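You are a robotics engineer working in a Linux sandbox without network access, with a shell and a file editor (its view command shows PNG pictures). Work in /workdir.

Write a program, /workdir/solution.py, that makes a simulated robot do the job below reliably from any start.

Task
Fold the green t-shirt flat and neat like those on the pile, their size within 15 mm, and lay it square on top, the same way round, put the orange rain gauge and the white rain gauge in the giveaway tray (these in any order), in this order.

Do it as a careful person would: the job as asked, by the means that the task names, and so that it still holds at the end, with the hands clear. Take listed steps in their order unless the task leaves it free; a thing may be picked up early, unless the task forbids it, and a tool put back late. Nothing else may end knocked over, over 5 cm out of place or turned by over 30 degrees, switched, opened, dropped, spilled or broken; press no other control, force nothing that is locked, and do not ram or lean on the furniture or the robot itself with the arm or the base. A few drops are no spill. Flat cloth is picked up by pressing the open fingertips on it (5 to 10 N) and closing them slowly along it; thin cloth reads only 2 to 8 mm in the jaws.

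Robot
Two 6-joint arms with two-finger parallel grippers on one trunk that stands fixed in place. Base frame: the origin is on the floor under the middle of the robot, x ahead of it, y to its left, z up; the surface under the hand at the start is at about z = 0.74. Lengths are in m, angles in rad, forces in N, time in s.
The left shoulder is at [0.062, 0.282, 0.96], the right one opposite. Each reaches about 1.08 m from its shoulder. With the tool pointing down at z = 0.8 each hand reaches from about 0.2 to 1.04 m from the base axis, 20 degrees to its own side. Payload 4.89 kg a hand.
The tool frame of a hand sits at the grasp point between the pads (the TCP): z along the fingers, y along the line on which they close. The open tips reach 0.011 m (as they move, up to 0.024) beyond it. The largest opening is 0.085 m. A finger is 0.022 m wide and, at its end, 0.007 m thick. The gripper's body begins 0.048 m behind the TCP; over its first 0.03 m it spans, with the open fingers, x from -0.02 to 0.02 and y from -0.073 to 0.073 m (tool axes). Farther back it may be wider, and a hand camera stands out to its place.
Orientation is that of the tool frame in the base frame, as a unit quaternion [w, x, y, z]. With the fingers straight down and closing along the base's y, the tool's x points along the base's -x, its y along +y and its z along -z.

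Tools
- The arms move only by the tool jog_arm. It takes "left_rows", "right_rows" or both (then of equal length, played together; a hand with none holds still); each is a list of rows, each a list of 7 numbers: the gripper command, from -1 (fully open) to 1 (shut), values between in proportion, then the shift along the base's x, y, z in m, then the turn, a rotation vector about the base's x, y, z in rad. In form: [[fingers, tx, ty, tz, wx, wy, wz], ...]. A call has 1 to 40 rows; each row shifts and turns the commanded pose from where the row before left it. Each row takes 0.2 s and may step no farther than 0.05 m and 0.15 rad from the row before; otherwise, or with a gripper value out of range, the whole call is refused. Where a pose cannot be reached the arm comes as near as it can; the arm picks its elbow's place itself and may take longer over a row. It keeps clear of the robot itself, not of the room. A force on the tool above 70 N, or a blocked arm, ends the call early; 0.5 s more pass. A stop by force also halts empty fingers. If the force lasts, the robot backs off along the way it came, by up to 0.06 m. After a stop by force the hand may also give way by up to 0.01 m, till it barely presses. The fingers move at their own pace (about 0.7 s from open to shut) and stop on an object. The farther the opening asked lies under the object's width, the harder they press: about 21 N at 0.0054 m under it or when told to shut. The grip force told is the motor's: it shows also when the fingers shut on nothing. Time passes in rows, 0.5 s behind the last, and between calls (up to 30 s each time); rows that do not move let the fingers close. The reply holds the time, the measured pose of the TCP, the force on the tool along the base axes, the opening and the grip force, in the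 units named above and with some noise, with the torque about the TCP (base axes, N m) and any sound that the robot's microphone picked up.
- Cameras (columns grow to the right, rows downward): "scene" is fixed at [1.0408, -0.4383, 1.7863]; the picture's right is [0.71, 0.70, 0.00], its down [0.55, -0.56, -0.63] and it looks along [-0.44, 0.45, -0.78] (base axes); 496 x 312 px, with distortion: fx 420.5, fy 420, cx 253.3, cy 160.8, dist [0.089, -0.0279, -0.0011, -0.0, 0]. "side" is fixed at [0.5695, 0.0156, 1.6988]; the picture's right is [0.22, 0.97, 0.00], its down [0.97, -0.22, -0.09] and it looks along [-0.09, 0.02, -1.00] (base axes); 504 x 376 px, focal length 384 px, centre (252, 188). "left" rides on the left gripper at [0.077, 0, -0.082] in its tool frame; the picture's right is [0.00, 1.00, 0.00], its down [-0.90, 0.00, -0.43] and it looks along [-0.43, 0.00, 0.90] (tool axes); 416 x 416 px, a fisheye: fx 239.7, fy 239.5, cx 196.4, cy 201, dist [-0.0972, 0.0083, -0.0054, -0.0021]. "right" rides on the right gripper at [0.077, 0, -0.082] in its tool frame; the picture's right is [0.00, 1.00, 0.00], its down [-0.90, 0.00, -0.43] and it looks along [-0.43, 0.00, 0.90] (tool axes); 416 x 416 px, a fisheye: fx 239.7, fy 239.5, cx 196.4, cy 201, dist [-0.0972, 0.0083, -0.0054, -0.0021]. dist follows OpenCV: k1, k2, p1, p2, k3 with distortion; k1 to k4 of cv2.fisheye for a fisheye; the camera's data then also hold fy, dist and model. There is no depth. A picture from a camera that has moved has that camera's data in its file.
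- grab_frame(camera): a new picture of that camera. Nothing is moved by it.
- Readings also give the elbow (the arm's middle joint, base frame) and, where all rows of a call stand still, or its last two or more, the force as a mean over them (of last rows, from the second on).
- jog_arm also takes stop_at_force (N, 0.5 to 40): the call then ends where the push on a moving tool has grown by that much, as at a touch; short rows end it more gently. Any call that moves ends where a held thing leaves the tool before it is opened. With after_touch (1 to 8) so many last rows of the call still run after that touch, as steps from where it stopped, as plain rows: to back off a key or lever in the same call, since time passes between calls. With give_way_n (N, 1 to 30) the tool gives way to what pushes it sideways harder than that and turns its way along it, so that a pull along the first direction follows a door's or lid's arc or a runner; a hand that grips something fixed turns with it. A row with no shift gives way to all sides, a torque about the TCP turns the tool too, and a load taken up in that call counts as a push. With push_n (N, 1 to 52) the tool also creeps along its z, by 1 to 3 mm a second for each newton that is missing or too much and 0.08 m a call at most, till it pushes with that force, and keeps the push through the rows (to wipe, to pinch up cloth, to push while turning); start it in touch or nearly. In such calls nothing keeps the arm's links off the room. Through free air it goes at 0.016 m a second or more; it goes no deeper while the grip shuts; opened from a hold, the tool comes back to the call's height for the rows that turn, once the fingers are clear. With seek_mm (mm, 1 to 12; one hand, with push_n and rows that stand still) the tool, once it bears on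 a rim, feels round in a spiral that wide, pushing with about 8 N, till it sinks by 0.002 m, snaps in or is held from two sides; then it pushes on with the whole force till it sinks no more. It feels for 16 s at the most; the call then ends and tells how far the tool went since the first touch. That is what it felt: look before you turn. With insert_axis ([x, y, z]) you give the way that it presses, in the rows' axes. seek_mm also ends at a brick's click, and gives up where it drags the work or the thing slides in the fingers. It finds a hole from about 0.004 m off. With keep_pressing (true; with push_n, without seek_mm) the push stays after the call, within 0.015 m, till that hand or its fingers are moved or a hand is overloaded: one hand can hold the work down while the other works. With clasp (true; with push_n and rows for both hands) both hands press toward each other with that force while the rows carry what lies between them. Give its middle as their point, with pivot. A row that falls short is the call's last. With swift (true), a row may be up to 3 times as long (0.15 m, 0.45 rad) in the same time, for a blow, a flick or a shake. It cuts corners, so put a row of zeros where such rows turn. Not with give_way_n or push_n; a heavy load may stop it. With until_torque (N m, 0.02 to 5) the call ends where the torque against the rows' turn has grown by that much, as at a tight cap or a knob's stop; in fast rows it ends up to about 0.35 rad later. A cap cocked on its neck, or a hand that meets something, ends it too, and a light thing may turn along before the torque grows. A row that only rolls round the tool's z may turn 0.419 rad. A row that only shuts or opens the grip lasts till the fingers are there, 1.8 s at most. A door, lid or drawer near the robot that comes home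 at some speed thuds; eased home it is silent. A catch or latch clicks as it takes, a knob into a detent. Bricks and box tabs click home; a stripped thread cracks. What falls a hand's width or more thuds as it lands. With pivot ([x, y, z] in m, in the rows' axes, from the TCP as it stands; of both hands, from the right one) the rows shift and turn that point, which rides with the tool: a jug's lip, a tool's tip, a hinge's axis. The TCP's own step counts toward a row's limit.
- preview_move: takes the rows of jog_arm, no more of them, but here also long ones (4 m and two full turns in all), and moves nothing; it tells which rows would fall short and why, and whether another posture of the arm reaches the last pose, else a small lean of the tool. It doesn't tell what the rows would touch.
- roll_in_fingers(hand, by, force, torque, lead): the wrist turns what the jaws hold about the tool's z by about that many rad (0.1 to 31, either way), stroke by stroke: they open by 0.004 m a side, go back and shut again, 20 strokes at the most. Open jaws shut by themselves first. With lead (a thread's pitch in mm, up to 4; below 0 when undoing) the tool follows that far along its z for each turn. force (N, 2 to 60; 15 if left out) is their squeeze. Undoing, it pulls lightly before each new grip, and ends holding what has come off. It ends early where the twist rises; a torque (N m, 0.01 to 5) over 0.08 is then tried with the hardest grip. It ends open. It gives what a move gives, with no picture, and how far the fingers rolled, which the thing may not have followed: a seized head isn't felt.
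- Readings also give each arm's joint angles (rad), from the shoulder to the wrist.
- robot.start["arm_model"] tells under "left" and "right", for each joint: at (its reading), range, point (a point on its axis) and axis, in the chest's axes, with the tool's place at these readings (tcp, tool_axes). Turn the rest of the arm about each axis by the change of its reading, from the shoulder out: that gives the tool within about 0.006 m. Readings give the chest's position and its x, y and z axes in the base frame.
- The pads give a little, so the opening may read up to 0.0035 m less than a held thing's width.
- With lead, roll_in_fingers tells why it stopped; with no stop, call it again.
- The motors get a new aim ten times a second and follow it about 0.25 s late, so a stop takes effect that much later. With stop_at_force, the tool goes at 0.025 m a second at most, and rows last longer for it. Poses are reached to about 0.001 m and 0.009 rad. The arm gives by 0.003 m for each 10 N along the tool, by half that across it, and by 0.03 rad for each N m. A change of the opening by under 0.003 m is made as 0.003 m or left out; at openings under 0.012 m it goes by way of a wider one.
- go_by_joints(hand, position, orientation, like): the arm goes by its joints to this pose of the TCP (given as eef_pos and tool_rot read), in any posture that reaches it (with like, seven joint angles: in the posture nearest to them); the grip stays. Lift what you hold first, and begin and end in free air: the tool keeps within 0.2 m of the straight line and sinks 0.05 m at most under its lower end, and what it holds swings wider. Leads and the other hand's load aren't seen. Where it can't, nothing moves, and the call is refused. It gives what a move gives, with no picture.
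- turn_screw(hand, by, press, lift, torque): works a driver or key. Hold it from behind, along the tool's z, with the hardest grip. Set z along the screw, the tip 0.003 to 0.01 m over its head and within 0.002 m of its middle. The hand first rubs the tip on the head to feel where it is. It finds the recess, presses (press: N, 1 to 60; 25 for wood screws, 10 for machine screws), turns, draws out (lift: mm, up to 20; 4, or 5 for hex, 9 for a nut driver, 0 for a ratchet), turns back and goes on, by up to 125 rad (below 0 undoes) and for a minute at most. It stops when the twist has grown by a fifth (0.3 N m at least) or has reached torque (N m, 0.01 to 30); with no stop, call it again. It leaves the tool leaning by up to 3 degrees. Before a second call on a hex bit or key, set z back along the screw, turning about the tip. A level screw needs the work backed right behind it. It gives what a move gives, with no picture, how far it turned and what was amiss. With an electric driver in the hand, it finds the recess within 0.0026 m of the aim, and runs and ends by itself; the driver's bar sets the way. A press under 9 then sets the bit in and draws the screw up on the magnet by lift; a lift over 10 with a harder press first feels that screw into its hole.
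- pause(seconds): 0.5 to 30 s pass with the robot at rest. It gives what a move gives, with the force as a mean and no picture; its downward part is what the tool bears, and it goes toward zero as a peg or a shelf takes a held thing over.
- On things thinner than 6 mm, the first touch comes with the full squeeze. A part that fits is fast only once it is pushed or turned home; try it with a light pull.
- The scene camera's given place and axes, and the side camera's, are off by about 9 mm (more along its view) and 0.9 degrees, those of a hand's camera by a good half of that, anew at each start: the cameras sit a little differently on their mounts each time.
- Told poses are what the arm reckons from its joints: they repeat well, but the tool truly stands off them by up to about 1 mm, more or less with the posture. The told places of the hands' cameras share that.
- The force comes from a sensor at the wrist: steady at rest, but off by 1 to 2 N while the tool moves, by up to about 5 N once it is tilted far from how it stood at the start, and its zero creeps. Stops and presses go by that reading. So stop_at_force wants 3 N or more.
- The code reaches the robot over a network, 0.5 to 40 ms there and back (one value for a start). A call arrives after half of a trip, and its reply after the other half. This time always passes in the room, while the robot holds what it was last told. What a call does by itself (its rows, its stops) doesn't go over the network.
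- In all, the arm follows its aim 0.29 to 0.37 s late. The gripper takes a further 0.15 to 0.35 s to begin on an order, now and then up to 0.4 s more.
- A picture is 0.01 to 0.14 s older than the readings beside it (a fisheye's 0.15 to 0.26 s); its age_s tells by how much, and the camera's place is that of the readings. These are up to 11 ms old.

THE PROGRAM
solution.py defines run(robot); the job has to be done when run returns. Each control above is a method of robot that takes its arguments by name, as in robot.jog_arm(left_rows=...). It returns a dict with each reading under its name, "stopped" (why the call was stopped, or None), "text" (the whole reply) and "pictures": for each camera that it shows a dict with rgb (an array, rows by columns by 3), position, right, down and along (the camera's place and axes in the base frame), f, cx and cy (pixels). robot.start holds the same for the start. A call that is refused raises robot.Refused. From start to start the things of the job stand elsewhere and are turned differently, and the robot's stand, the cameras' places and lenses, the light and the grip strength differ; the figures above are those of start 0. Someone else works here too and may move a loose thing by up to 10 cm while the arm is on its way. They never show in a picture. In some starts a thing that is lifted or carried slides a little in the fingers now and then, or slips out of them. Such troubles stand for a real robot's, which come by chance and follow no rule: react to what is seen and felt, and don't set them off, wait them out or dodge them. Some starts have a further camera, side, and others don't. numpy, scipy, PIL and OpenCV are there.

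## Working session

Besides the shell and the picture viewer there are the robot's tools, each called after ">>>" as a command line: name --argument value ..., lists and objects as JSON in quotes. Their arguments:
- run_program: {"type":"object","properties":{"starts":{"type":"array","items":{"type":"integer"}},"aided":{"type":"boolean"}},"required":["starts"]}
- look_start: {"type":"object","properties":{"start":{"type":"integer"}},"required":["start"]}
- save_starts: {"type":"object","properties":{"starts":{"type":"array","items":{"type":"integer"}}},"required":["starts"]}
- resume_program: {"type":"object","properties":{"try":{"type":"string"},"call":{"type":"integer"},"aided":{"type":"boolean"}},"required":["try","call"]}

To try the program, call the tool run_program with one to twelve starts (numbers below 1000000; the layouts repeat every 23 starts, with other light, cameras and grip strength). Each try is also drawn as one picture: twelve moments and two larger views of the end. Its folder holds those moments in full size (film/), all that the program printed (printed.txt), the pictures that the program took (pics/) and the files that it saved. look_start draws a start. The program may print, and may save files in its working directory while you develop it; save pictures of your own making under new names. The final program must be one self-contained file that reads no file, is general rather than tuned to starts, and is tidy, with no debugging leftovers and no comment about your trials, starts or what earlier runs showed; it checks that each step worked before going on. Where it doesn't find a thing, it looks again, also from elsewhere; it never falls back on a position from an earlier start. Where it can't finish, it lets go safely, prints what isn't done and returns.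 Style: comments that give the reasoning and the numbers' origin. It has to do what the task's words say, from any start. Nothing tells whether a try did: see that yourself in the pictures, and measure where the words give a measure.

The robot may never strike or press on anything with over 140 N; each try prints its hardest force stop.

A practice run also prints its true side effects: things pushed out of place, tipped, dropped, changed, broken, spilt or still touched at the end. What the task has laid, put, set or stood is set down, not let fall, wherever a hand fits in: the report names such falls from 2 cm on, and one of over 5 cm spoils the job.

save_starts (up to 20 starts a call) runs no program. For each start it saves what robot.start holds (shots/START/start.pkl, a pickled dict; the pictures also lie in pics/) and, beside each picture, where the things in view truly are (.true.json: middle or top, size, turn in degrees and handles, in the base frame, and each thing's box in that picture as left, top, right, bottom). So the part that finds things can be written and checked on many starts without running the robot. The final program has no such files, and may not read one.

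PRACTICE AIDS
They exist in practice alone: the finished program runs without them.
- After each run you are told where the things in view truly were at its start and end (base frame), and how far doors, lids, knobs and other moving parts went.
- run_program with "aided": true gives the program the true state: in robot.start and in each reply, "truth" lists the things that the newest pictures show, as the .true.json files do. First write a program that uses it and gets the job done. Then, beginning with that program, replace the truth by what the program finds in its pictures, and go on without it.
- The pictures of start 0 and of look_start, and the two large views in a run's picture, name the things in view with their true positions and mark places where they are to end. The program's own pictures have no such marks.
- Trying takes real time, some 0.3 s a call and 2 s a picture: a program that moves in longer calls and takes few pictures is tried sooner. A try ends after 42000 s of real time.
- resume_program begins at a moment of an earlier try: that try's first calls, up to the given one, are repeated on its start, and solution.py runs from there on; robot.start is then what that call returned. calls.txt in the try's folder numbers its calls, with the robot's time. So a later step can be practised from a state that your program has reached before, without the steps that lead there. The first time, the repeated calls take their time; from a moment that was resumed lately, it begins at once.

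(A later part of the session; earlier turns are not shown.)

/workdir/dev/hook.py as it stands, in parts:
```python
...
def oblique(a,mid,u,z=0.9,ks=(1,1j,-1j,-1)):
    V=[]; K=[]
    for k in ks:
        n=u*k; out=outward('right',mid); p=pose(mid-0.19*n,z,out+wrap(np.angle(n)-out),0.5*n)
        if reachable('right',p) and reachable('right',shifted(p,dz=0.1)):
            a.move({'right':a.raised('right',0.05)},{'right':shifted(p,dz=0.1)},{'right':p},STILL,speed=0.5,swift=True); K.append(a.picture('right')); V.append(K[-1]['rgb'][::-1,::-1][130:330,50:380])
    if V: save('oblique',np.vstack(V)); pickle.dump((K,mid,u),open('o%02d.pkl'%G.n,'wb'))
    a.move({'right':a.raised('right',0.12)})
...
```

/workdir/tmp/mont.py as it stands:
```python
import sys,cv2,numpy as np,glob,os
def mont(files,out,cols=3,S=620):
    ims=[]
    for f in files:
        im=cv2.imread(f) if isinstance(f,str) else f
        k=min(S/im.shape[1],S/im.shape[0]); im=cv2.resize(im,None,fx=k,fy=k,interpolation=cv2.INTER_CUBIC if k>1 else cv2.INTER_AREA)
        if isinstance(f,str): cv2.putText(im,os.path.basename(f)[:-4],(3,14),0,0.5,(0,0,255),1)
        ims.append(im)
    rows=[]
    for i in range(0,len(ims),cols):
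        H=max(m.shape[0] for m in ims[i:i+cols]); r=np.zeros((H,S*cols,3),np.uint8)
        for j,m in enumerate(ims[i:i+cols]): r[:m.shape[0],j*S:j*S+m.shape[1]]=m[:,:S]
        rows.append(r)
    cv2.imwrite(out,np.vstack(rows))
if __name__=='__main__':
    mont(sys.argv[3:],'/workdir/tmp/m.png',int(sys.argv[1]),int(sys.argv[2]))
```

View /workdir/tmp/m.png

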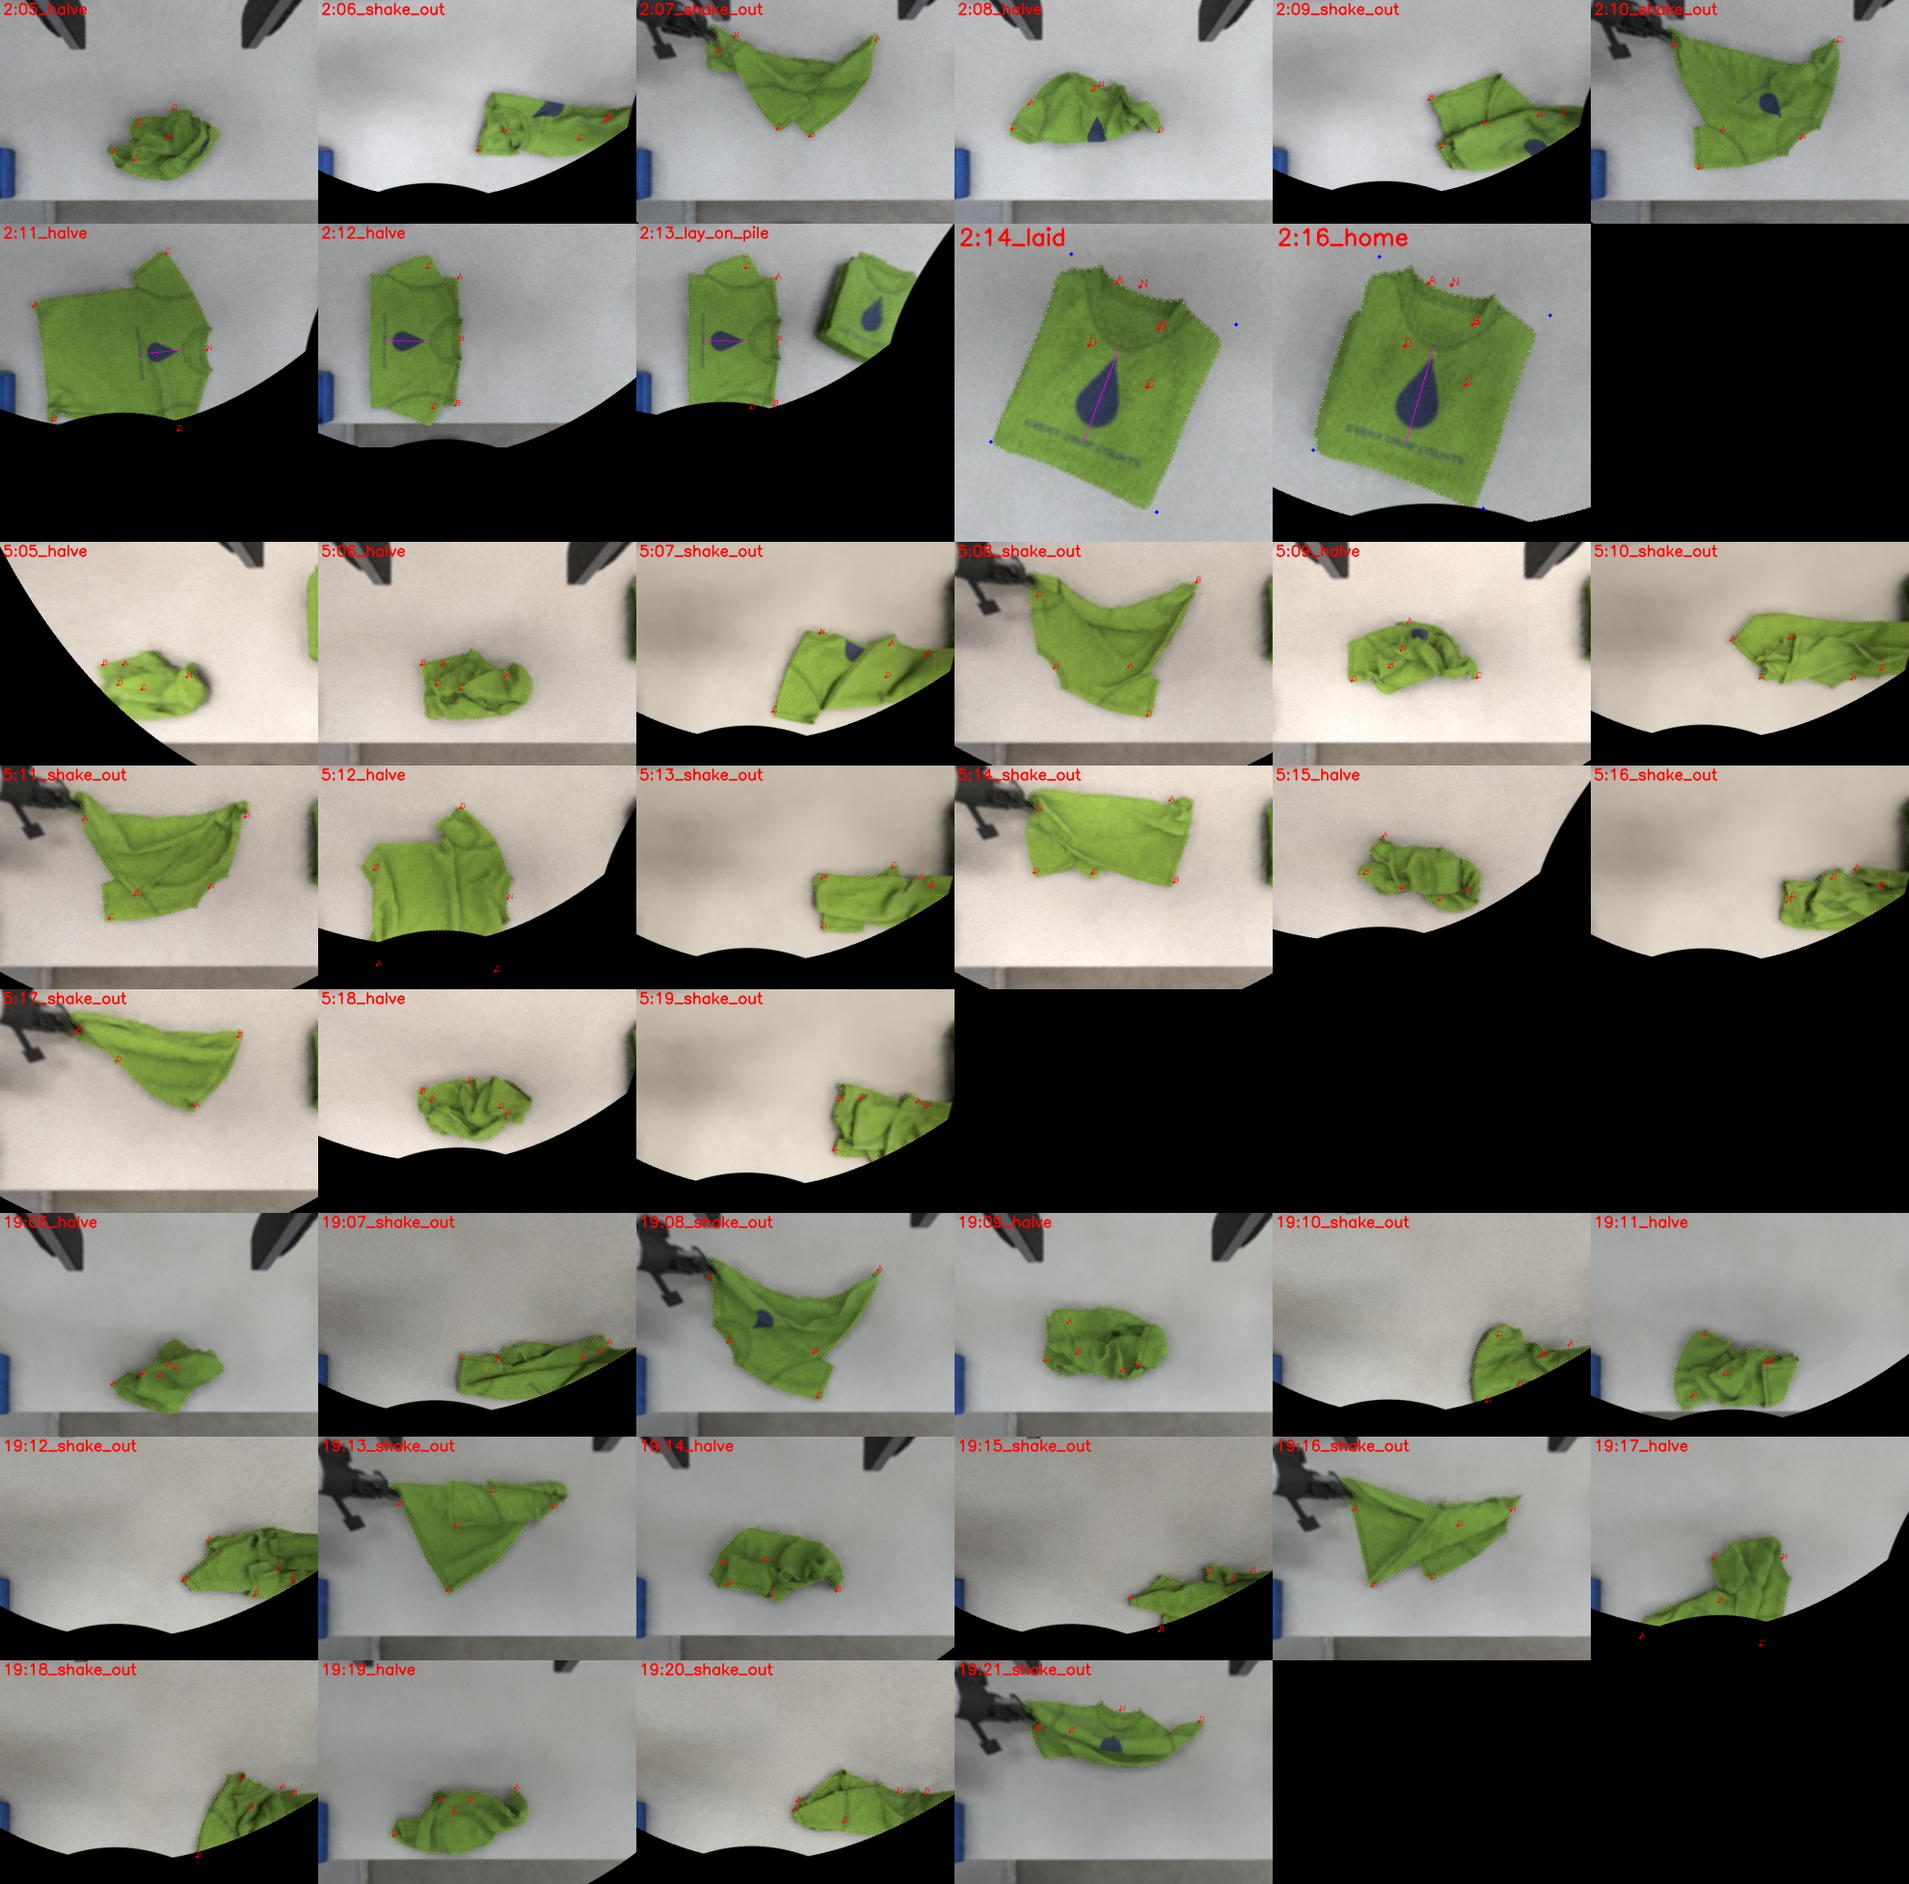

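```bash
cd /workdir; sed -n '/RESULT home/,$p' runs/021_start2/log.txt | cut -c1-190 | sed 's/ R \[.*F/ F/' | tail -62 | grep -v "view>travel" ; python - <<'EOF'
import sys,glob; sys.path.insert(0,'tmp')
from mont import mont
mont(sorted(glob.glob('runs/021_start2/v*oblique.png'))+sorted(glob.glob('runs/021_start2/film/*'))[-2:],'tmp/m.png',3,660)
EOF
```

```text
GAUGE white 0.831-0.062j err 0.061-0.120j 0
GAUGE white 0.831-0.062j err 0.061-0.120j 0
TRAY 0.769+0.021j 1.57 err ('0.001+0.000j', '-0.000')
GAUGE white 0.830-0.062j err 0.060-0.120j 0
  jog#251 t=405.3 fill_tray>put_in_tray>carry_gauge>travel L [ 0.83  -0.061  0.89 ] 0.0747 F 1 0  
  jog#253 t=407.9 fill_tray>put_in_tray>carry_gauge>travel L [0.771 0.058 0.89 ] 0.0747 F 0 0  
  jog#255 t=411.4 fill_tray>put_in_tray>carry_gauge>touches L [0.769 0.058 0.82 ] 0.0747 F 0 0  
  jog#256 t=413.8 fill_tray>put_in_tray>carry_gauge L [0.77  0.058 0.82 ] 0.0404 F 0 0  
  jog#257 t=419.7 fill_tray>put_in_tray>carry_gauge L [0.77  0.059 0.851] 0.0393 F 22 1  
  jog#258 t=420.7 fill_tray>put_in_tray>carry_gauge>touches L [0.77  0.058 0.85 ] 0.0384 F 1 1 STOP stopped in row 1 (left hand): the force on the tool change
  jog#259 t=421.8 fill_tray>put_in_tray>carry_gauge>let_go>touches L [0.77  0.059 0.847] 0.0384 F 2 1 STOP stopped in row 1 (left hand): the force on the tool
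  jog#260 t=423.3 fill_tray>put_in_tray>carry_gauge>let_go L [0.77  0.059 0.847] 0.0712 F 1 1  
  jog#261 t=424.6 fill_tray>put_in_tray>carry_gauge>let_go L [0.77  0.059 0.95 ] 0.0712 F 1 1  
GAUGE white 0.758+0.134j err 0.013-0.019j 92
GAUGE white 0.758+0.134j err 0.013-0.019j 92
TRAY 0.782+0.135j 1.70 err ('0.001+0.001j', '0.006')
GAUGE white 0.758+0.134j err 0.013-0.019j 92
  jog#290 t=451.4 fill_tray>put_in_tray>carry_gauge>travel L [0.758 0.134 0.89 ] 0.0751 F 1 1  
GAUGE white 0.757+0.133j err 0.012-0.020j 92
  jog#300 t=472.6 fill_tray>put_in_tray>carry_gauge>touches L [0.757 0.133 0.821] 0.0852 F 1 0  
  jog#301 t=474.5 fill_tray>put_in_tray>carry_gauge L [0.757 0.133 0.821] 0.0000 F 1 1  
SETBACK ('the fingers missed the white gauge',) fill_tray>put_in_tray>carry_gauge
Once more: the fingers missed the white gauge
  jog#302 t=476.0 fill_tray>let_go L [0.757 0.133 0.821] 0.0328 F 1 1  
  jog#303 t=477.3 fill_tray>let_go L [0.757 0.133 0.95 ] 0.0328 F 1 1  
GAUGE white 0.757+0.134j err 0.012-0.019j 92
GAUGE white 0.758+0.134j err 0.013-0.019j 92
  jog#320 t=493.4 travel L [0.748 0.421 1.04 ] 0.0852 F 0 0  
The shirt is on the pile and both gauges are in the tray.
```

View /workdir/tmp/m.png

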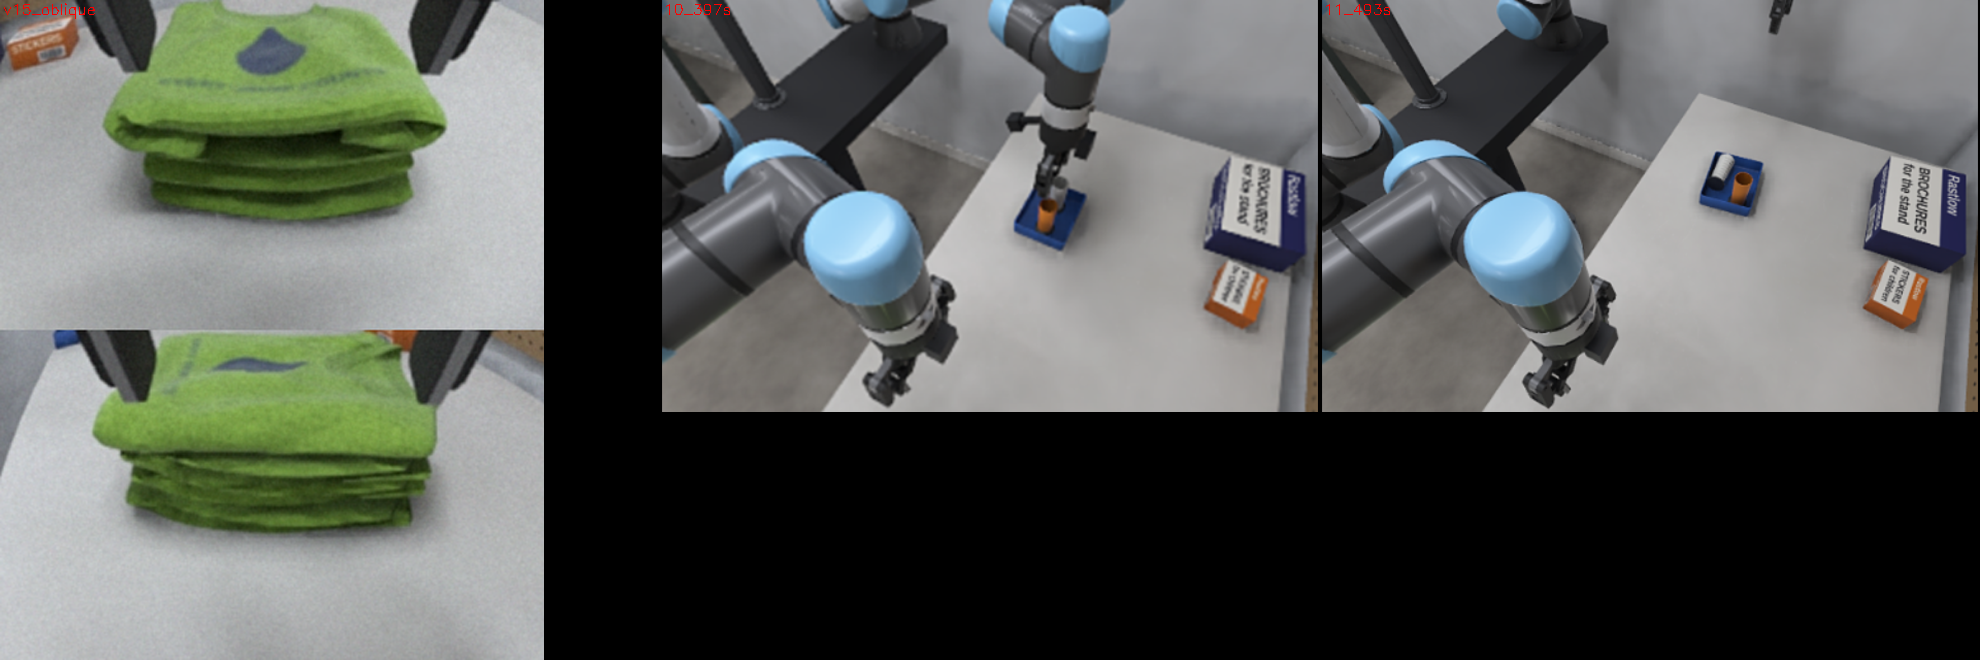

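```bash
cd /workdir && wc -l src/*.py && cat src/a_kinematics.py src/b_pictures.py
```

```text
  239 src/a_kinematics.py
  263 src/b_pictures.py
  131 src/c_arms.py
  254 src/d_things.py
  131 src/e_pile.py
  392 src/f_shirt.py
   41 src/g_run.py
 1451 total
"""Fold the green t-shirt, lay it on the pile, then stand both rain gauges in the giveaway tray.

Spreading and folding the shirt takes two hands and most of the table that both can reach. So the gauges and
the tray are first set aside, and the pile is slid into the hands' common reach; tray and pile go back to
their places afterwards. Everything is found with the hand cameras. Places on the table are complex numbers
x + iy in the base frame, and ways (directions) are complex numbers of size 1.
"""
import re
from contextlib import suppress

import cv2
import numpy as np
from scipy import ndimage
from scipy.optimize import least_squares
from scipy.spatial import cKDTree
from scipy.spatial.transform import Rotation

HANDS = ("left", "right")
SIDE = {"left": 1.0, "right": -1.0}
UP = np.array([0.0, 0.0, 1.0])
TABLE = 0.74


class Setback(Exception):
    """A step did not work out; the caller lets go, looks again and goes on from what it sees."""


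def cx(xy):
    return xy[..., 0] + 1j * xy[..., 1]


def vec(z):
    return np.stack([np.real(z), np.imag(z)], -1)


def xyz(point, z):
    return np.stack(np.broadcast_arrays(np.real(point), np.imag(point), z), -1).astype(float)


def direction(z):
    return z / (abs(z) + 1e-12)


def turned(angle):
    return np.exp(1j * angle)


def wrap(angle):
    return (angle + np.pi) % (2 * np.pi) - np.pi


# ---------------------------------------------------------------------------------------------------------
# Tool poses, reach and clearance

# The arms' geometry and joint ranges, as in robot.start["arm_model"].
BASE = {h: np.array([0.06, 0.42 * SIDE[h], 0.96]) for h in HANDS}
UPPER_ARM, FOREARM, WRIST_OFFSET, WRIST_LINK, TOOL_LENGTH = 0.425, 0.392, 0.134, 0.1, 0.242
JOINT_LOW = np.array([-2.967, -1.658, 0.035, -1.152, -2.967, -3.054])
JOINT_HIGH = np.array([2.967, 1.955, 2.862, 4.765, 2.967, 3.054])
FINGERS_DOWN = Rotation.from_quat([0, 1, 0, 0])
MAX_OPENING = 0.085
TIPS, OPEN_TIPS = 0.023, 0.011  # how far the nearly shut and the open fingers end beyond the TCP
CLEARANCE = 0.028  # between the arms; the robot's own guard halts them at about 0.01


def pose(point, z, yaw=0.0, lean=0j):
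    """A tool pose as six numbers: place, yaw (not wrapped; at 0 the fingers close along y), and the lean,
    which is the way toward which the fingers point times their angle from straight down."""
    return np.array([point.real, point.imag, z, yaw, lean.real, lean.imag], float)


def rotation_of(p):
    return Rotation.from_rotvec([p[5], -p[4], 0]) * Rotation.from_euler("z", p[3]) * FINGERS_DOWN


def shifted(p, by=0j, dz=0.0):
    return p + pose(by, dz)


def advanced(p, distance):
    """The pose moved along its fingers."""
    step = rotation_of(p).apply(distance * UP)
    return shifted(p, cx(step), step[2])


def outward(hand, point):
    """Heading of the arm's plane when its tool is over a point."""
    ray = point - cx(BASE[hand])
    return np.angle(ray) + SIDE[hand] * np.arcsin(WRIST_OFFSET / max(abs(ray), 0.2))


def posture(hand, p):
    """Joint angles and the places of elbow, wrist and wrist end with the elbow up, or None if out of reach."""
    side, axes = SIDE[hand], rotation_of(p).as_matrix()
    end = p[:3] - TOOL_LENGTH * axes[:, 2] - BASE[hand]
    if abs(cx(end)) < WRIST_OFFSET + 0.02:
        return None
    pan = np.angle(cx(end)) + side * np.arcsin(WRIST_OFFSET / abs(cx(end)))
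    out, across = np.array([[np.cos(pan), np.sin(pan), 0], [-np.sin(pan), np.cos(pan), 0]])
    link = (axes[:, 2] @ out) * UP - axes[2, 2] * out
    link /= np.linalg.norm(link) + 1e-12
    wrist = end - WRIST_LINK * link
    r, z = wrist @ out, wrist[2]
    cosine = (r * r + z * z - UPPER_ARM ** 2 - FOREARM ** 2) / (2 * UPPER_ARM * FOREARM)
    if abs(cosine) > 1:
        return None
    bend = np.arccos(cosine)
    lift = np.arctan2(r, z) - np.arctan2(FOREARM * np.sin(bend), UPPER_ARM + FOREARM * cosine)
    pitch = (lift + bend + np.arctan2(link[2], link @ out) + 1.35) % (2 * np.pi) - 1.35
    swing = wrap(np.pi / 2 + side * np.arcsin(np.clip(axes[:, 2] @ across, -1, 1)))
    roll = side * np.arctan2(-axes[:, 1] @ link, -axes[:, 0] @ link)
    elbow = UPPER_ARM * (np.sin(lift) * out + np.cos(lift) * UP)
    return np.array([-side * pan, lift, bend, pitch, swing, roll]), BASE[hand] + np.array([elbow, r * out + z * UP, end])


def reachable(hand, p, bend=0.3):
    """In reach with the elbow still bent, off the joints' stops and without the wrist rolling over."""
    found = posture(hand, p)
    if found is None:
        return False
    joints = found[0]
    return bool(joints[2] > bend and np.all(joints > JOINT_LOW + 0.06) and np.all(joints < JOINT_HIGH - 0.06)
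                and abs(p[3] - outward(hand, cx(p))) < 3.2)


def leaned(hand, point, z, yaw=0.0, lean=0j, beyond=0.0):
    """The pose that the arm reaches with the least further lean (outward, or inward near its base), or None.
    The place is that of the point which lies `beyond` the TCP."""
    way = turned(outward(hand, point)) * np.sign(abs(point - cx(BASE[hand])) - 0.5)
    for more in np.arange(0, 1.3, 0.05):
        p = advanced(pose(point, z, yaw, lean + more * way), -beyond)
        if reachable(hand, p):
            return p
    return None


def limbs(hand, p):
    """Middles and radii of balls that cover the fingers, the hand, its camera, the wrist and the forearm."""
    joints, (elbow, wrist, end) = posture(hand, p)
    knee = wrist - SIDE[hand] * WRIST_OFFSET * xyz(1j * turned(-SIDE[hand] * joints[0]), 0)
    tip, root, left, right, neck, camera = p[:3] + rotation_of(p).apply(
        [[0, 0, 0], [0, 0, -0.04], [0, -0.035, -0.07], [0, 0.035, -0.07], [0, 0, -0.11], [0.077, 0, -0.1]])
    parts = [(tip, root, 3, 0.034), (left, right, 3, 0.03), (neck, end, 7, 0.042), (camera, camera, 1, 0.025),
             (end, knee, 5, 0.05), (knee, wrist, 5, 0.05), (wrist, elbow, 12, 0.05)]
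    return np.vstack([np.c_[np.linspace(a, b, count), np.full(count, radius)] for a, b, count, radius in parts])


def gap(first, second):
    return np.min(np.linalg.norm(first[:, None, :3] - second[:, :3], axis=-1) - first[:, None, 3] - second[:, 3])


def least_gap(path, checks=8):
    """The least distance between the arms on straight moves along a path of pose pairs."""
    least = 1.0
    for a, b in zip(path, path[1:]):
        for k in np.arange(1, checks + 1) / checks:
            between = {h: a[h] + k * (b[h] - a[h]) for h in HANDS}
            if all(posture(h, p) for h, p in between.items()):
                least = min(least, gap(*[limbs(h, between[h]) for h in HANDS]))
    return least


def in_reach(*steps):
    return all(p is not None for step in steps for p in step.values())


def pinch_options(hand, point, closing, surface, turn, shift):
    """Costs and poses for pinching cloth. The tool leans only about the line on which the fingers close,
    so both tips bear on the cloth; where that is not enough, that line swivels."""
    options = []
    for swivel in (0, 0.4, -0.4, 0.8, -0.8, 1.2, -1.2, 1.57):
        for half_turns in (-1, 0, 1):
            yaw = wrap(np.angle(closing) - np.pi / 2 + swivel) + half_turns * np.pi
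            twist = max(abs(yaw - outward(hand, point)), abs(yaw + turn - outward(hand, point + shift)))
            for lean in (0, 0.17, -0.17, 0.34, -0.34, 0.5, -0.5, 0.65, -0.65) if twist < 2.8 else ():
                # A leaning tip, 0.022 wide, meets the cloth with its corner.
                tips = pose(point, surface - 0.0005 + 0.008 * abs(np.sin(lean)), yaw, lean * turned(yaw))
                options.append((abs(swivel) + 0.8 * abs(lean) + 0.1 * twist, advanced(tips, 0.001 - TIPS)))
    return sorted(options, key=lambda option: option[0])


def plan_pinch(targets, surface=TABLE, turn=0.0, shift=0j, standing=None):
    """The cheapest poses for one or two hands that are in reach and clear of each other, or None.
    targets holds (point, closing way) by hand; the wrists keep room for the turn and shift to come;
    standing is the pose of a hand that stays."""
    options = {h: pinch_options(h, *targets[h], surface, turn, shift) if h in targets else [(0, standing)]
               for h in HANDS}
    known = {}

    def balls(hand, k):
        if (hand, k) not in known:
            p = options[hand][k][1]
            fits = reachable(hand, p) and reachable(hand, shifted(p, dz=0.08), 0.15) if hand in targets else posture(hand, p)
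            known[hand, k] = limbs(hand, p) if fits else None
        return known[hand, k]

    costs = np.add.outer(*[[option[0] for option in options[h]] for h in HANDS])
    for i, j in zip(*np.unravel_index(np.argsort(costs, axis=None, kind="stable"), costs.shape)):
        left, right = balls("left", i), balls("right", j)
        if left is not None and right is not None and gap(left, right) > CLEARANCE:
            return {h: options[h][k][1] for h, k in zip(HANDS, (i, j)) if h in targets}
    return None


def turn_between(first, last):
    """The turn from one line between the hands to another, the way round that does not cross the arms."""
    return np.angle(last / 1j) - np.angle(first / 1j)


class Hold:
    """Cloth pinched by both hands: the middle between the fingertips and the line from the right to the left."""

    def __init__(self, poses):
        self.poses = poses
        left, right = (cx(advanced(poses[h], TIPS)) for h in HANDS)
        self.middle, self.line = (left + right) / 2, left - right

    def at(self, middle, line, z, tilt=0.0, lean=0j):
        """Poses with the fingertips at the ends of line, the left ones lower by tilt. The tools turn along with
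        the cloth, and each wrist leans out to its own side if the arms come too near."""
        turn = turn_between(self.line, line)
        leans = {h: cx(p[4:]) * turned(turn) + lean for h, p in self.poses.items()}
        # Leaning by over 0.75 near the table would bring the hand's camera down on it.
        leans = {h: lean * 0.75 / max(abs(lean), 0.75) for h, lean in leans.items()}
        for apart in (0, 0.08, 0.16, 0.24, 0.32):
            poses = {h: leaned(h, middle + SIDE[h] * line / 2, z - SIDE[h] * tilt / 2, p[3] + turn,
                               leans[h] - 1j * SIDE[h] * apart, TIPS)
                     for h, p in self.poses.items()}
            if not in_reach(poses) or gap(*[limbs(h, poses[h]) for h in HANDS]) > CLEARANCE + 0.005:
                break
        return poses

    def swung(self, first, last, tilt=0.0):
        """Steps from one (middle, line, height) to another along which the hands keep their distance."""
        (a, line, low), (b, end, high) = first, last
        turn = turn_between(line, end)
        shares = np.linspace(0, 1, 2 + int(abs(turn) / 0.35 + abs(b - a) / 0.3))[1:]
        return [self.at(a + k * (b - a), line * abs(end / line) ** k * turned(k * turn), low + k * (high - low), k * tilt)
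                for k in shares]
# ---------------------------------------------------------------------------------------------------------
# Pictures

AXES = ("right", "down", "along")


def project(cam, points):
    """Pixels of points in a hand camera (cv2.fisheye's model); the lens shows about 1 rad round its axis."""
    x, y, z = ((points - cam["position"]) @ cam[axis] for axis in AXES)
    r, k = np.hypot(x, y) + 1e-12, cam["dist"]
    t = np.arctan2(r, z)
    scale = t * np.polyval([k[3], k[2], k[1], k[0], 1], t * t) / r
    pixels = np.stack([cam["cx"] + cam["f"] * x * scale, cam["cy"] + cam["fy"] * y * scale], -1)
    return np.where(t[..., None] < 1.0, pixels, -9)


def colours(cam, points, z):
    """The picture's colours at a table of points at one height; black where they are out of view."""
    pixels = project(cam, xyz(points, z)).astype(np.float32)
    return cv2.remap(cam["rgb"], pixels[..., 0], pixels[..., 1], cv2.INTER_LINEAR).astype(np.float32)


def remounted(cam, error):
    """The camera shifted and turned by an error that is given along its own axes."""
    axes = np.array([cam[k] for k in AXES]).T
    true_axes = axes @ Rotation.from_rotvec(error[3:]).as_matrix()
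    return {**cam, "position": cam["position"] + axes @ error[:3], **dict(zip(AXES, true_axes.T))}


def fit_mount(sightings, guess):
    """A hand camera's mount error, a mark's place and the misfit in pixels, from the mark's pixels in many poses.
    The weights are 0.3 px of noise and the mount's stated tolerance of 5 mm and half a degree."""
    def misfit(x):
        pixels = [project(remounted(cam, x[:6]), x[6:]) - pixel for cam, pixel in sightings]
        return np.concatenate([np.ravel(pixels) / 0.3, x[:3] / 0.005, x[3:6] / 0.009])
    fit = least_squares(misfit, np.r_[np.zeros(6), guess], loss="soft_l1", f_scale=2, x_scale=0.01)
    return fit.x[:6], fit.x[6:], 0.3 * np.sqrt(np.mean(fit.fun[:-6] ** 2))


class Grid:
    """A level raster between two corners, drawn as the robot sees it: ahead is up, left is left."""

    def __init__(self, low, high, step):
        self.corner, self.step = high, step
        rows, columns = np.indices(np.round(vec(high - low) / step).astype(int))
        self.points = self.place(rows, columns)

    def place(self, rows, columns):
        return self.corner - self.step * (rows + 1j * columns)

    def index(self, points):
        return np.moveaxis(vec(self.corner - points), -1, 0) / self.step


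def around(point, radius, step):
    return Grid(point - radius * (1 + 1j), point + radius * (1 + 1j), step)


def inside(points, middle, way, size):
    """Which points lie in a rectangle whose size is its length along way + i * its width."""
    off = (points - middle) / way
    return (np.abs(off.real) < size.real / 2) & (np.abs(off.imag) < size.imag / 2)


def least_box(points, way):
    """Middle, way (of its four, the nearest to the given one) and size of the least rectangle round points."""
    turn = turned(np.radians(cv2.minAreaRect((vec(points) * 1e3).astype(np.float32))[2]))
    turn *= 1j ** np.round(np.angle(way / turn) / (np.pi / 2))
    points = points / turn
    low, high = complex(points.real.min(), points.imag.min()), complex(points.real.max(), points.imag.max())
    return turn * (low + high) / 2, turn, high - low


def chroma(view):
    """Shares of red, green and blue, which shadows hardly change."""
    view = cv2.GaussianBlur(view, (0, 0), 0.8) + 3
    return np.moveaxis(view / view.sum(-1, keepdims=True), -1, 0)


def blobs(mask, least):
    """The connected parts of a mask that have at least so many cells, largest first."""
    labels, _ = ndimage.label(mask)
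    sizes = np.bincount(labels.ravel())[1:]
    return [labels == k + 1 for k in np.argsort(-sizes) if sizes[k] >= least]


def brightness_steps(cam, line, way, distances):
    """How the brightness jumps across a line in the table's plane that is shifted that way by each distance."""
    light = np.log(colours(cam, line + way * distances[:, None], TABLE).mean(-1) + 20)
    return np.median(ndimage.gaussian_filter1d(light, 1.5, axis=0, order=1), axis=1)


# The gauges are tubes, 0.04 wide at the mouth, on dark feet 0.048 wide.
GAUGES = ("orange", "white")
GAUGE_HEIGHT, FOOT_TOP = 0.095, 0.004
TRAY_SIZE, TRAY_RIM, TRAY_FLOOR = 0.16 + 0.13j, TABLE + 0.04, TABLE + 0.004


def gauge_scores(cam, colour, places, floor):
    """How much each place looks like that gauge standing upright, as the least of three log contrasts. The white
    tube has the table's colour, but both show the front of a dark foot, a lighter tube and a dark mouth."""
    places = places[:, None]
    arc = direction(cx(cam["position"]) - places) * turned(np.linspace(-1.3, 1.3, 9))
    foot = colours(cam, places + 0.0205 * arc, floor + FOOT_TOP).max(-1) + 10
    ground = colours(cam, places + 0.03 * arc, floor).max(-1) + 10
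    wall = colours(cam, places + 0.018 * arc[:, 3:6], floor + 0.06) + 10
    mouth = colours(cam, places + 0.011 * turned(np.arange(6) * np.pi / 3), floor + GAUGE_HEIGHT) + 10
    ring = np.sort(np.log(ground / foot), 1)[:, :6].mean(1)
    tube = np.log(wall.max(-1).min(1) / foot.mean(1)) + 0.1
    hollow = np.log(ground.mean(1) / mouth.min(-1).mean(1)) + 0.2
    red, green_, blue = np.log(wall.mean(1)).T
    orange = red - blue > 0.35
    return np.min([ring, tube, hollow], 0) * (orange if colour == "orange" else ~orange & (np.abs(red - green_) < 0.2))


def find_gauge(cam, colour, places, floor=TABLE):
    """The gauge's place, to a millimetre, from among places a few millimetres apart; None if it does not show.
    A gauge scores 0.6 and more; lettering and the fingers stay under 0.5."""
    for _ in range(2):
        places = places.ravel()
        scores = gauge_scores(cam, colour, places, floor)
        place = places[(scores >= scores.max() - 0.1) & (np.abs(places - places[np.argmax(scores)]) < 0.008)].mean()
        places = around(place, 0.008, 0.001).points
    return place if scores.max() > 0.52 else None


def find_tray(cam, grid, tolerance):
    """Middle and long way of the blue rectangle that is nearest to the tray's rim in size, or None."""
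    view = colours(cam, grid.points, TRAY_RIM)
    red, green_, blue = chroma(view / np.median(view[view.sum(-1) > 0], axis=0) * 150)
    best = None
    for mask in blobs((blue > 0.43) & (green_ > red + 0.035), 0.008 / grid.step ** 2):
        for way in (1, 1j):
            middle, way, size = least_box(grid.points[mask], way)
            if abs(size - TRAY_SIZE) < tolerance:
                best, tolerance = (middle, way), abs(size - TRAY_SIZE)
    return best


def green(view):
    red, green_, blue = np.moveaxis(view, -1, 0)
    return (green_ > 1.5 * blue + 4) & (green_ > 1.05 * red)


def drops(grid, view):
    """Middle and way to the collar of each dark drop that is printed on green cloth; its point shows the way."""
    cloth, blue, found = green(view), chroma(view)[2], []
    if cloth.any():
        ink = ndimage.binary_fill_holes(cloth) & (blue > 0.5 * (np.median(blue[cloth]) + 0.45))
        for mask in blobs(ink, 0.0012 / grid.step ** 2):
            middle = grid.points[mask].mean()
            points = grid.points[mask] - middle
            axis = direction(np.sqrt(np.sum(points ** 2)))
            found.append((middle, axis * np.sign(np.sum((points / axis).real ** 3))))
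    return found


def find_drop(cam, near, z):
    grid = around(near, 0.13, 0.001)
    return min(drops(grid, colours(cam, grid.points, z)), key=lambda drop: abs(drop[0] - near), default=None)


def cloth_mask(view):
    """Green cloth with its print; the edge lies halfway between the table's colour and the cloth's."""
    sure = green(view)
    if sure.sum() < 50:
        return sure
    tint = cv2.GaussianBlur(view[..., 1] - view[..., 2], (0, 0), 0.8)
    rim = ndimage.binary_dilation(sure, iterations=12) & ~ndimage.binary_dilation(sure, iterations=6)
    edge = tint > 0.5 * (np.median(tint[sure]) + np.median(tint[rim]))
    mask = sure | (edge & ndimage.binary_dilation(sure, iterations=4))
    return ndimage.binary_fill_holes(ndimage.binary_opening(mask))


def resampled(points, step):
    """A closed polygon as points at equal steps."""
    points = np.append(points, points[0])
    run = np.r_[0, np.cumsum(np.abs(np.diff(points)))]
    return np.interp(np.arange(0, run[-1] - step / 2, step), run, points)


# The flat shirt, measured from above: real toward the collar, imaginary to its left, 0 between the collar's points.
HALF_OUTLINE = np.array([-0.019, -0.014 + 0.03j, 0.058j, -0.05 + 0.149j, -0.135 + 0.265j, -0.213 + 0.195j,
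                         -0.197 + 0.167j, -0.478 + 0.168j])
SLEEVE_TIP, HEM_CORNER = HALF_OUTLINE[[4, 7]]
LETTERING, HALF_CHEST = -0.197, 0.178  # the line of letters runs from armpit to armpit
STEP = 0.002
PATTERN = resampled(np.r_[HALF_OUTLINE, HALF_OUTLINE[:0:-1].conj()], STEP)
# Stretches of that outline by distance from the neck: collar with one sleeve, and hem with 0.1 of each seam.
SLEEVE_PIECE, HEM_PIECE = (-0.075, 0.37), (0.63, len(PATTERN) * STEP - 0.63)


def mirrored(point, side):
    return point.real + 1j * side * point.imag


class Shape:
    """Cloth as seen from above: its points, its outline and its print."""

    def __init__(self, grid, view, mask):
        self.grid, self.view, self.points = grid, view, grid.points[mask]
        self.middle, self.area = self.points.mean(), len(self.points) * grid.step ** 2
        contour = max(cv2.findContours(mask.astype(np.uint8), cv2.RETR_EXTERNAL, cv2.CHAIN_APPROX_NONE)[0], key=len)
        columns, rows = ndimage.gaussian_filter1d(contour[:, 0].astype(float), 1.5, axis=0, mode="wrap").T
        self.line = resampled(grid.place(rows, columns), STEP)
        self.drop = next((middle for middle, _ in drops(grid, view) if np.abs(self.points - middle).min() < 0.005), None)
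        inked = ndimage.binary_dilation(mask, iterations=10) & (view[..., 2] > 1.3 * view[..., 1] + 5)
        self.shows_print = inked.sum() * grid.step ** 2 > 0.0002

    def lettering(self):
        """The middle of the line of small letters under the drop and the way from it to the collar, or None.
        The letters are not resolved, but their line is bluer than the cloth 8 mm above and below it."""
        if self.drop is None:
            return None
        ways, below = turned(np.arange(-np.pi, np.pi, 0.008)), np.arange(0.035, 0.078, 0.001)
        places = self.drop + ways[:, None, None] * (1j * np.linspace(-0.07, 0.07, 48) - below[:, None])
        red, _, blue = chroma(self.view)
        ink = ndimage.map_coordinates(blue - red, self.grid.index(places), order=1)
        ridge = np.clip(ink[:, 8:-8] - np.maximum(ink[:, :-16], ink[:, 16:]), -0.03, 0.15)
        # Each third of the line has to show, so that a fold over part of it is noticed.
        thirds = ridge.reshape(len(ways), -1, 3, 16).mean(-1)
        i, j = np.unravel_index(np.argmax(thirds.sum(-1)), thirds.shape[:2])
        return (self.drop - ways[i] * below[j + 8], ways[i]) if thirds[i, j].min() > 0.02 else None

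    def notch(self, near):
        """The sharpest inward corner of the outline within 3 cm of a point, or None if it bends under 30 degrees."""
        bend = np.angle((self.line - np.roll(self.line, 7)) / (np.roll(self.line, -7) - self.line))
        bend[np.abs(self.line - near) > 0.03] = 0
        return self.line[np.argmax(bend)] if bend.max() > 0.5 else None

    def match(self, piece, side=1):
        """Misfit, origin and way of the pattern with that piece laid on the stretch of the outline that fits best."""
        first, last = sorted(int(round(side * end / STEP)) for end in piece)
        part = PATTERN[np.arange(first, last) % len(PATTERN)]
        windows = self.line[(np.arange(len(self.line))[:, None] + np.arange(len(part))) % len(self.line)]
        middles, shape = windows.mean(1), part - part.mean()
        ways = direction((windows - middles[:, None]) @ shape.conj())
        misfits = np.sqrt(np.mean(np.abs(windows - middles[:, None] - ways[:, None] * shape) ** 2, 1))
        k = np.argmin(misfits)
        return misfits[k], middles[k] - ways[k] * part.mean(), ways[k]

    def tip(self, way, near=None):
        """The farthest point that way (within 3 cm of near, if given), and the way from it into the cloth."""
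        line = self.line if near is None else self.line[np.argsort(np.abs(self.line - near))[:30]]
        tip = line[np.argmax((line / way).real)]
        return tip, direction(self.points[np.abs(self.points - tip) < 0.04].mean() - tip)

    def sleeve_tip(self, sides=(1, -1)):
        """The misfit of the flattest sleeve, its tip and the way from there into the cloth."""
        misfit, origin, way, side = min((self.match(SLEEVE_PIECE, side) + (side,) for side in sides), key=lambda m: m[0])
        return (misfit, *self.tip(way * mirrored(0.1 + 1j, side), origin + way * mirrored(SLEEVE_TIP, side)))

    def reach(self, point, way):
        """How far that way from a point the cloth ends."""
        line = (self.line - point) / way
        return line.real[np.abs(line.imag) < 1.5 * STEP].max(initial=0)

    def edge(self, origin, out, half):
        """The line fitted to the edge that lies outward from origin: its middle, its normal and its largest bow."""
        across = np.linspace(-half, half, 21)
        depth = np.array([self.reach(origin + 1j * out * a, out) for a in across])
        slope, offset = np.polyfit(across, depth, 1)
        return origin + out * offset, out * turned(-np.arctan(slope)), np.abs(depth - offset - slope * across).max()
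```

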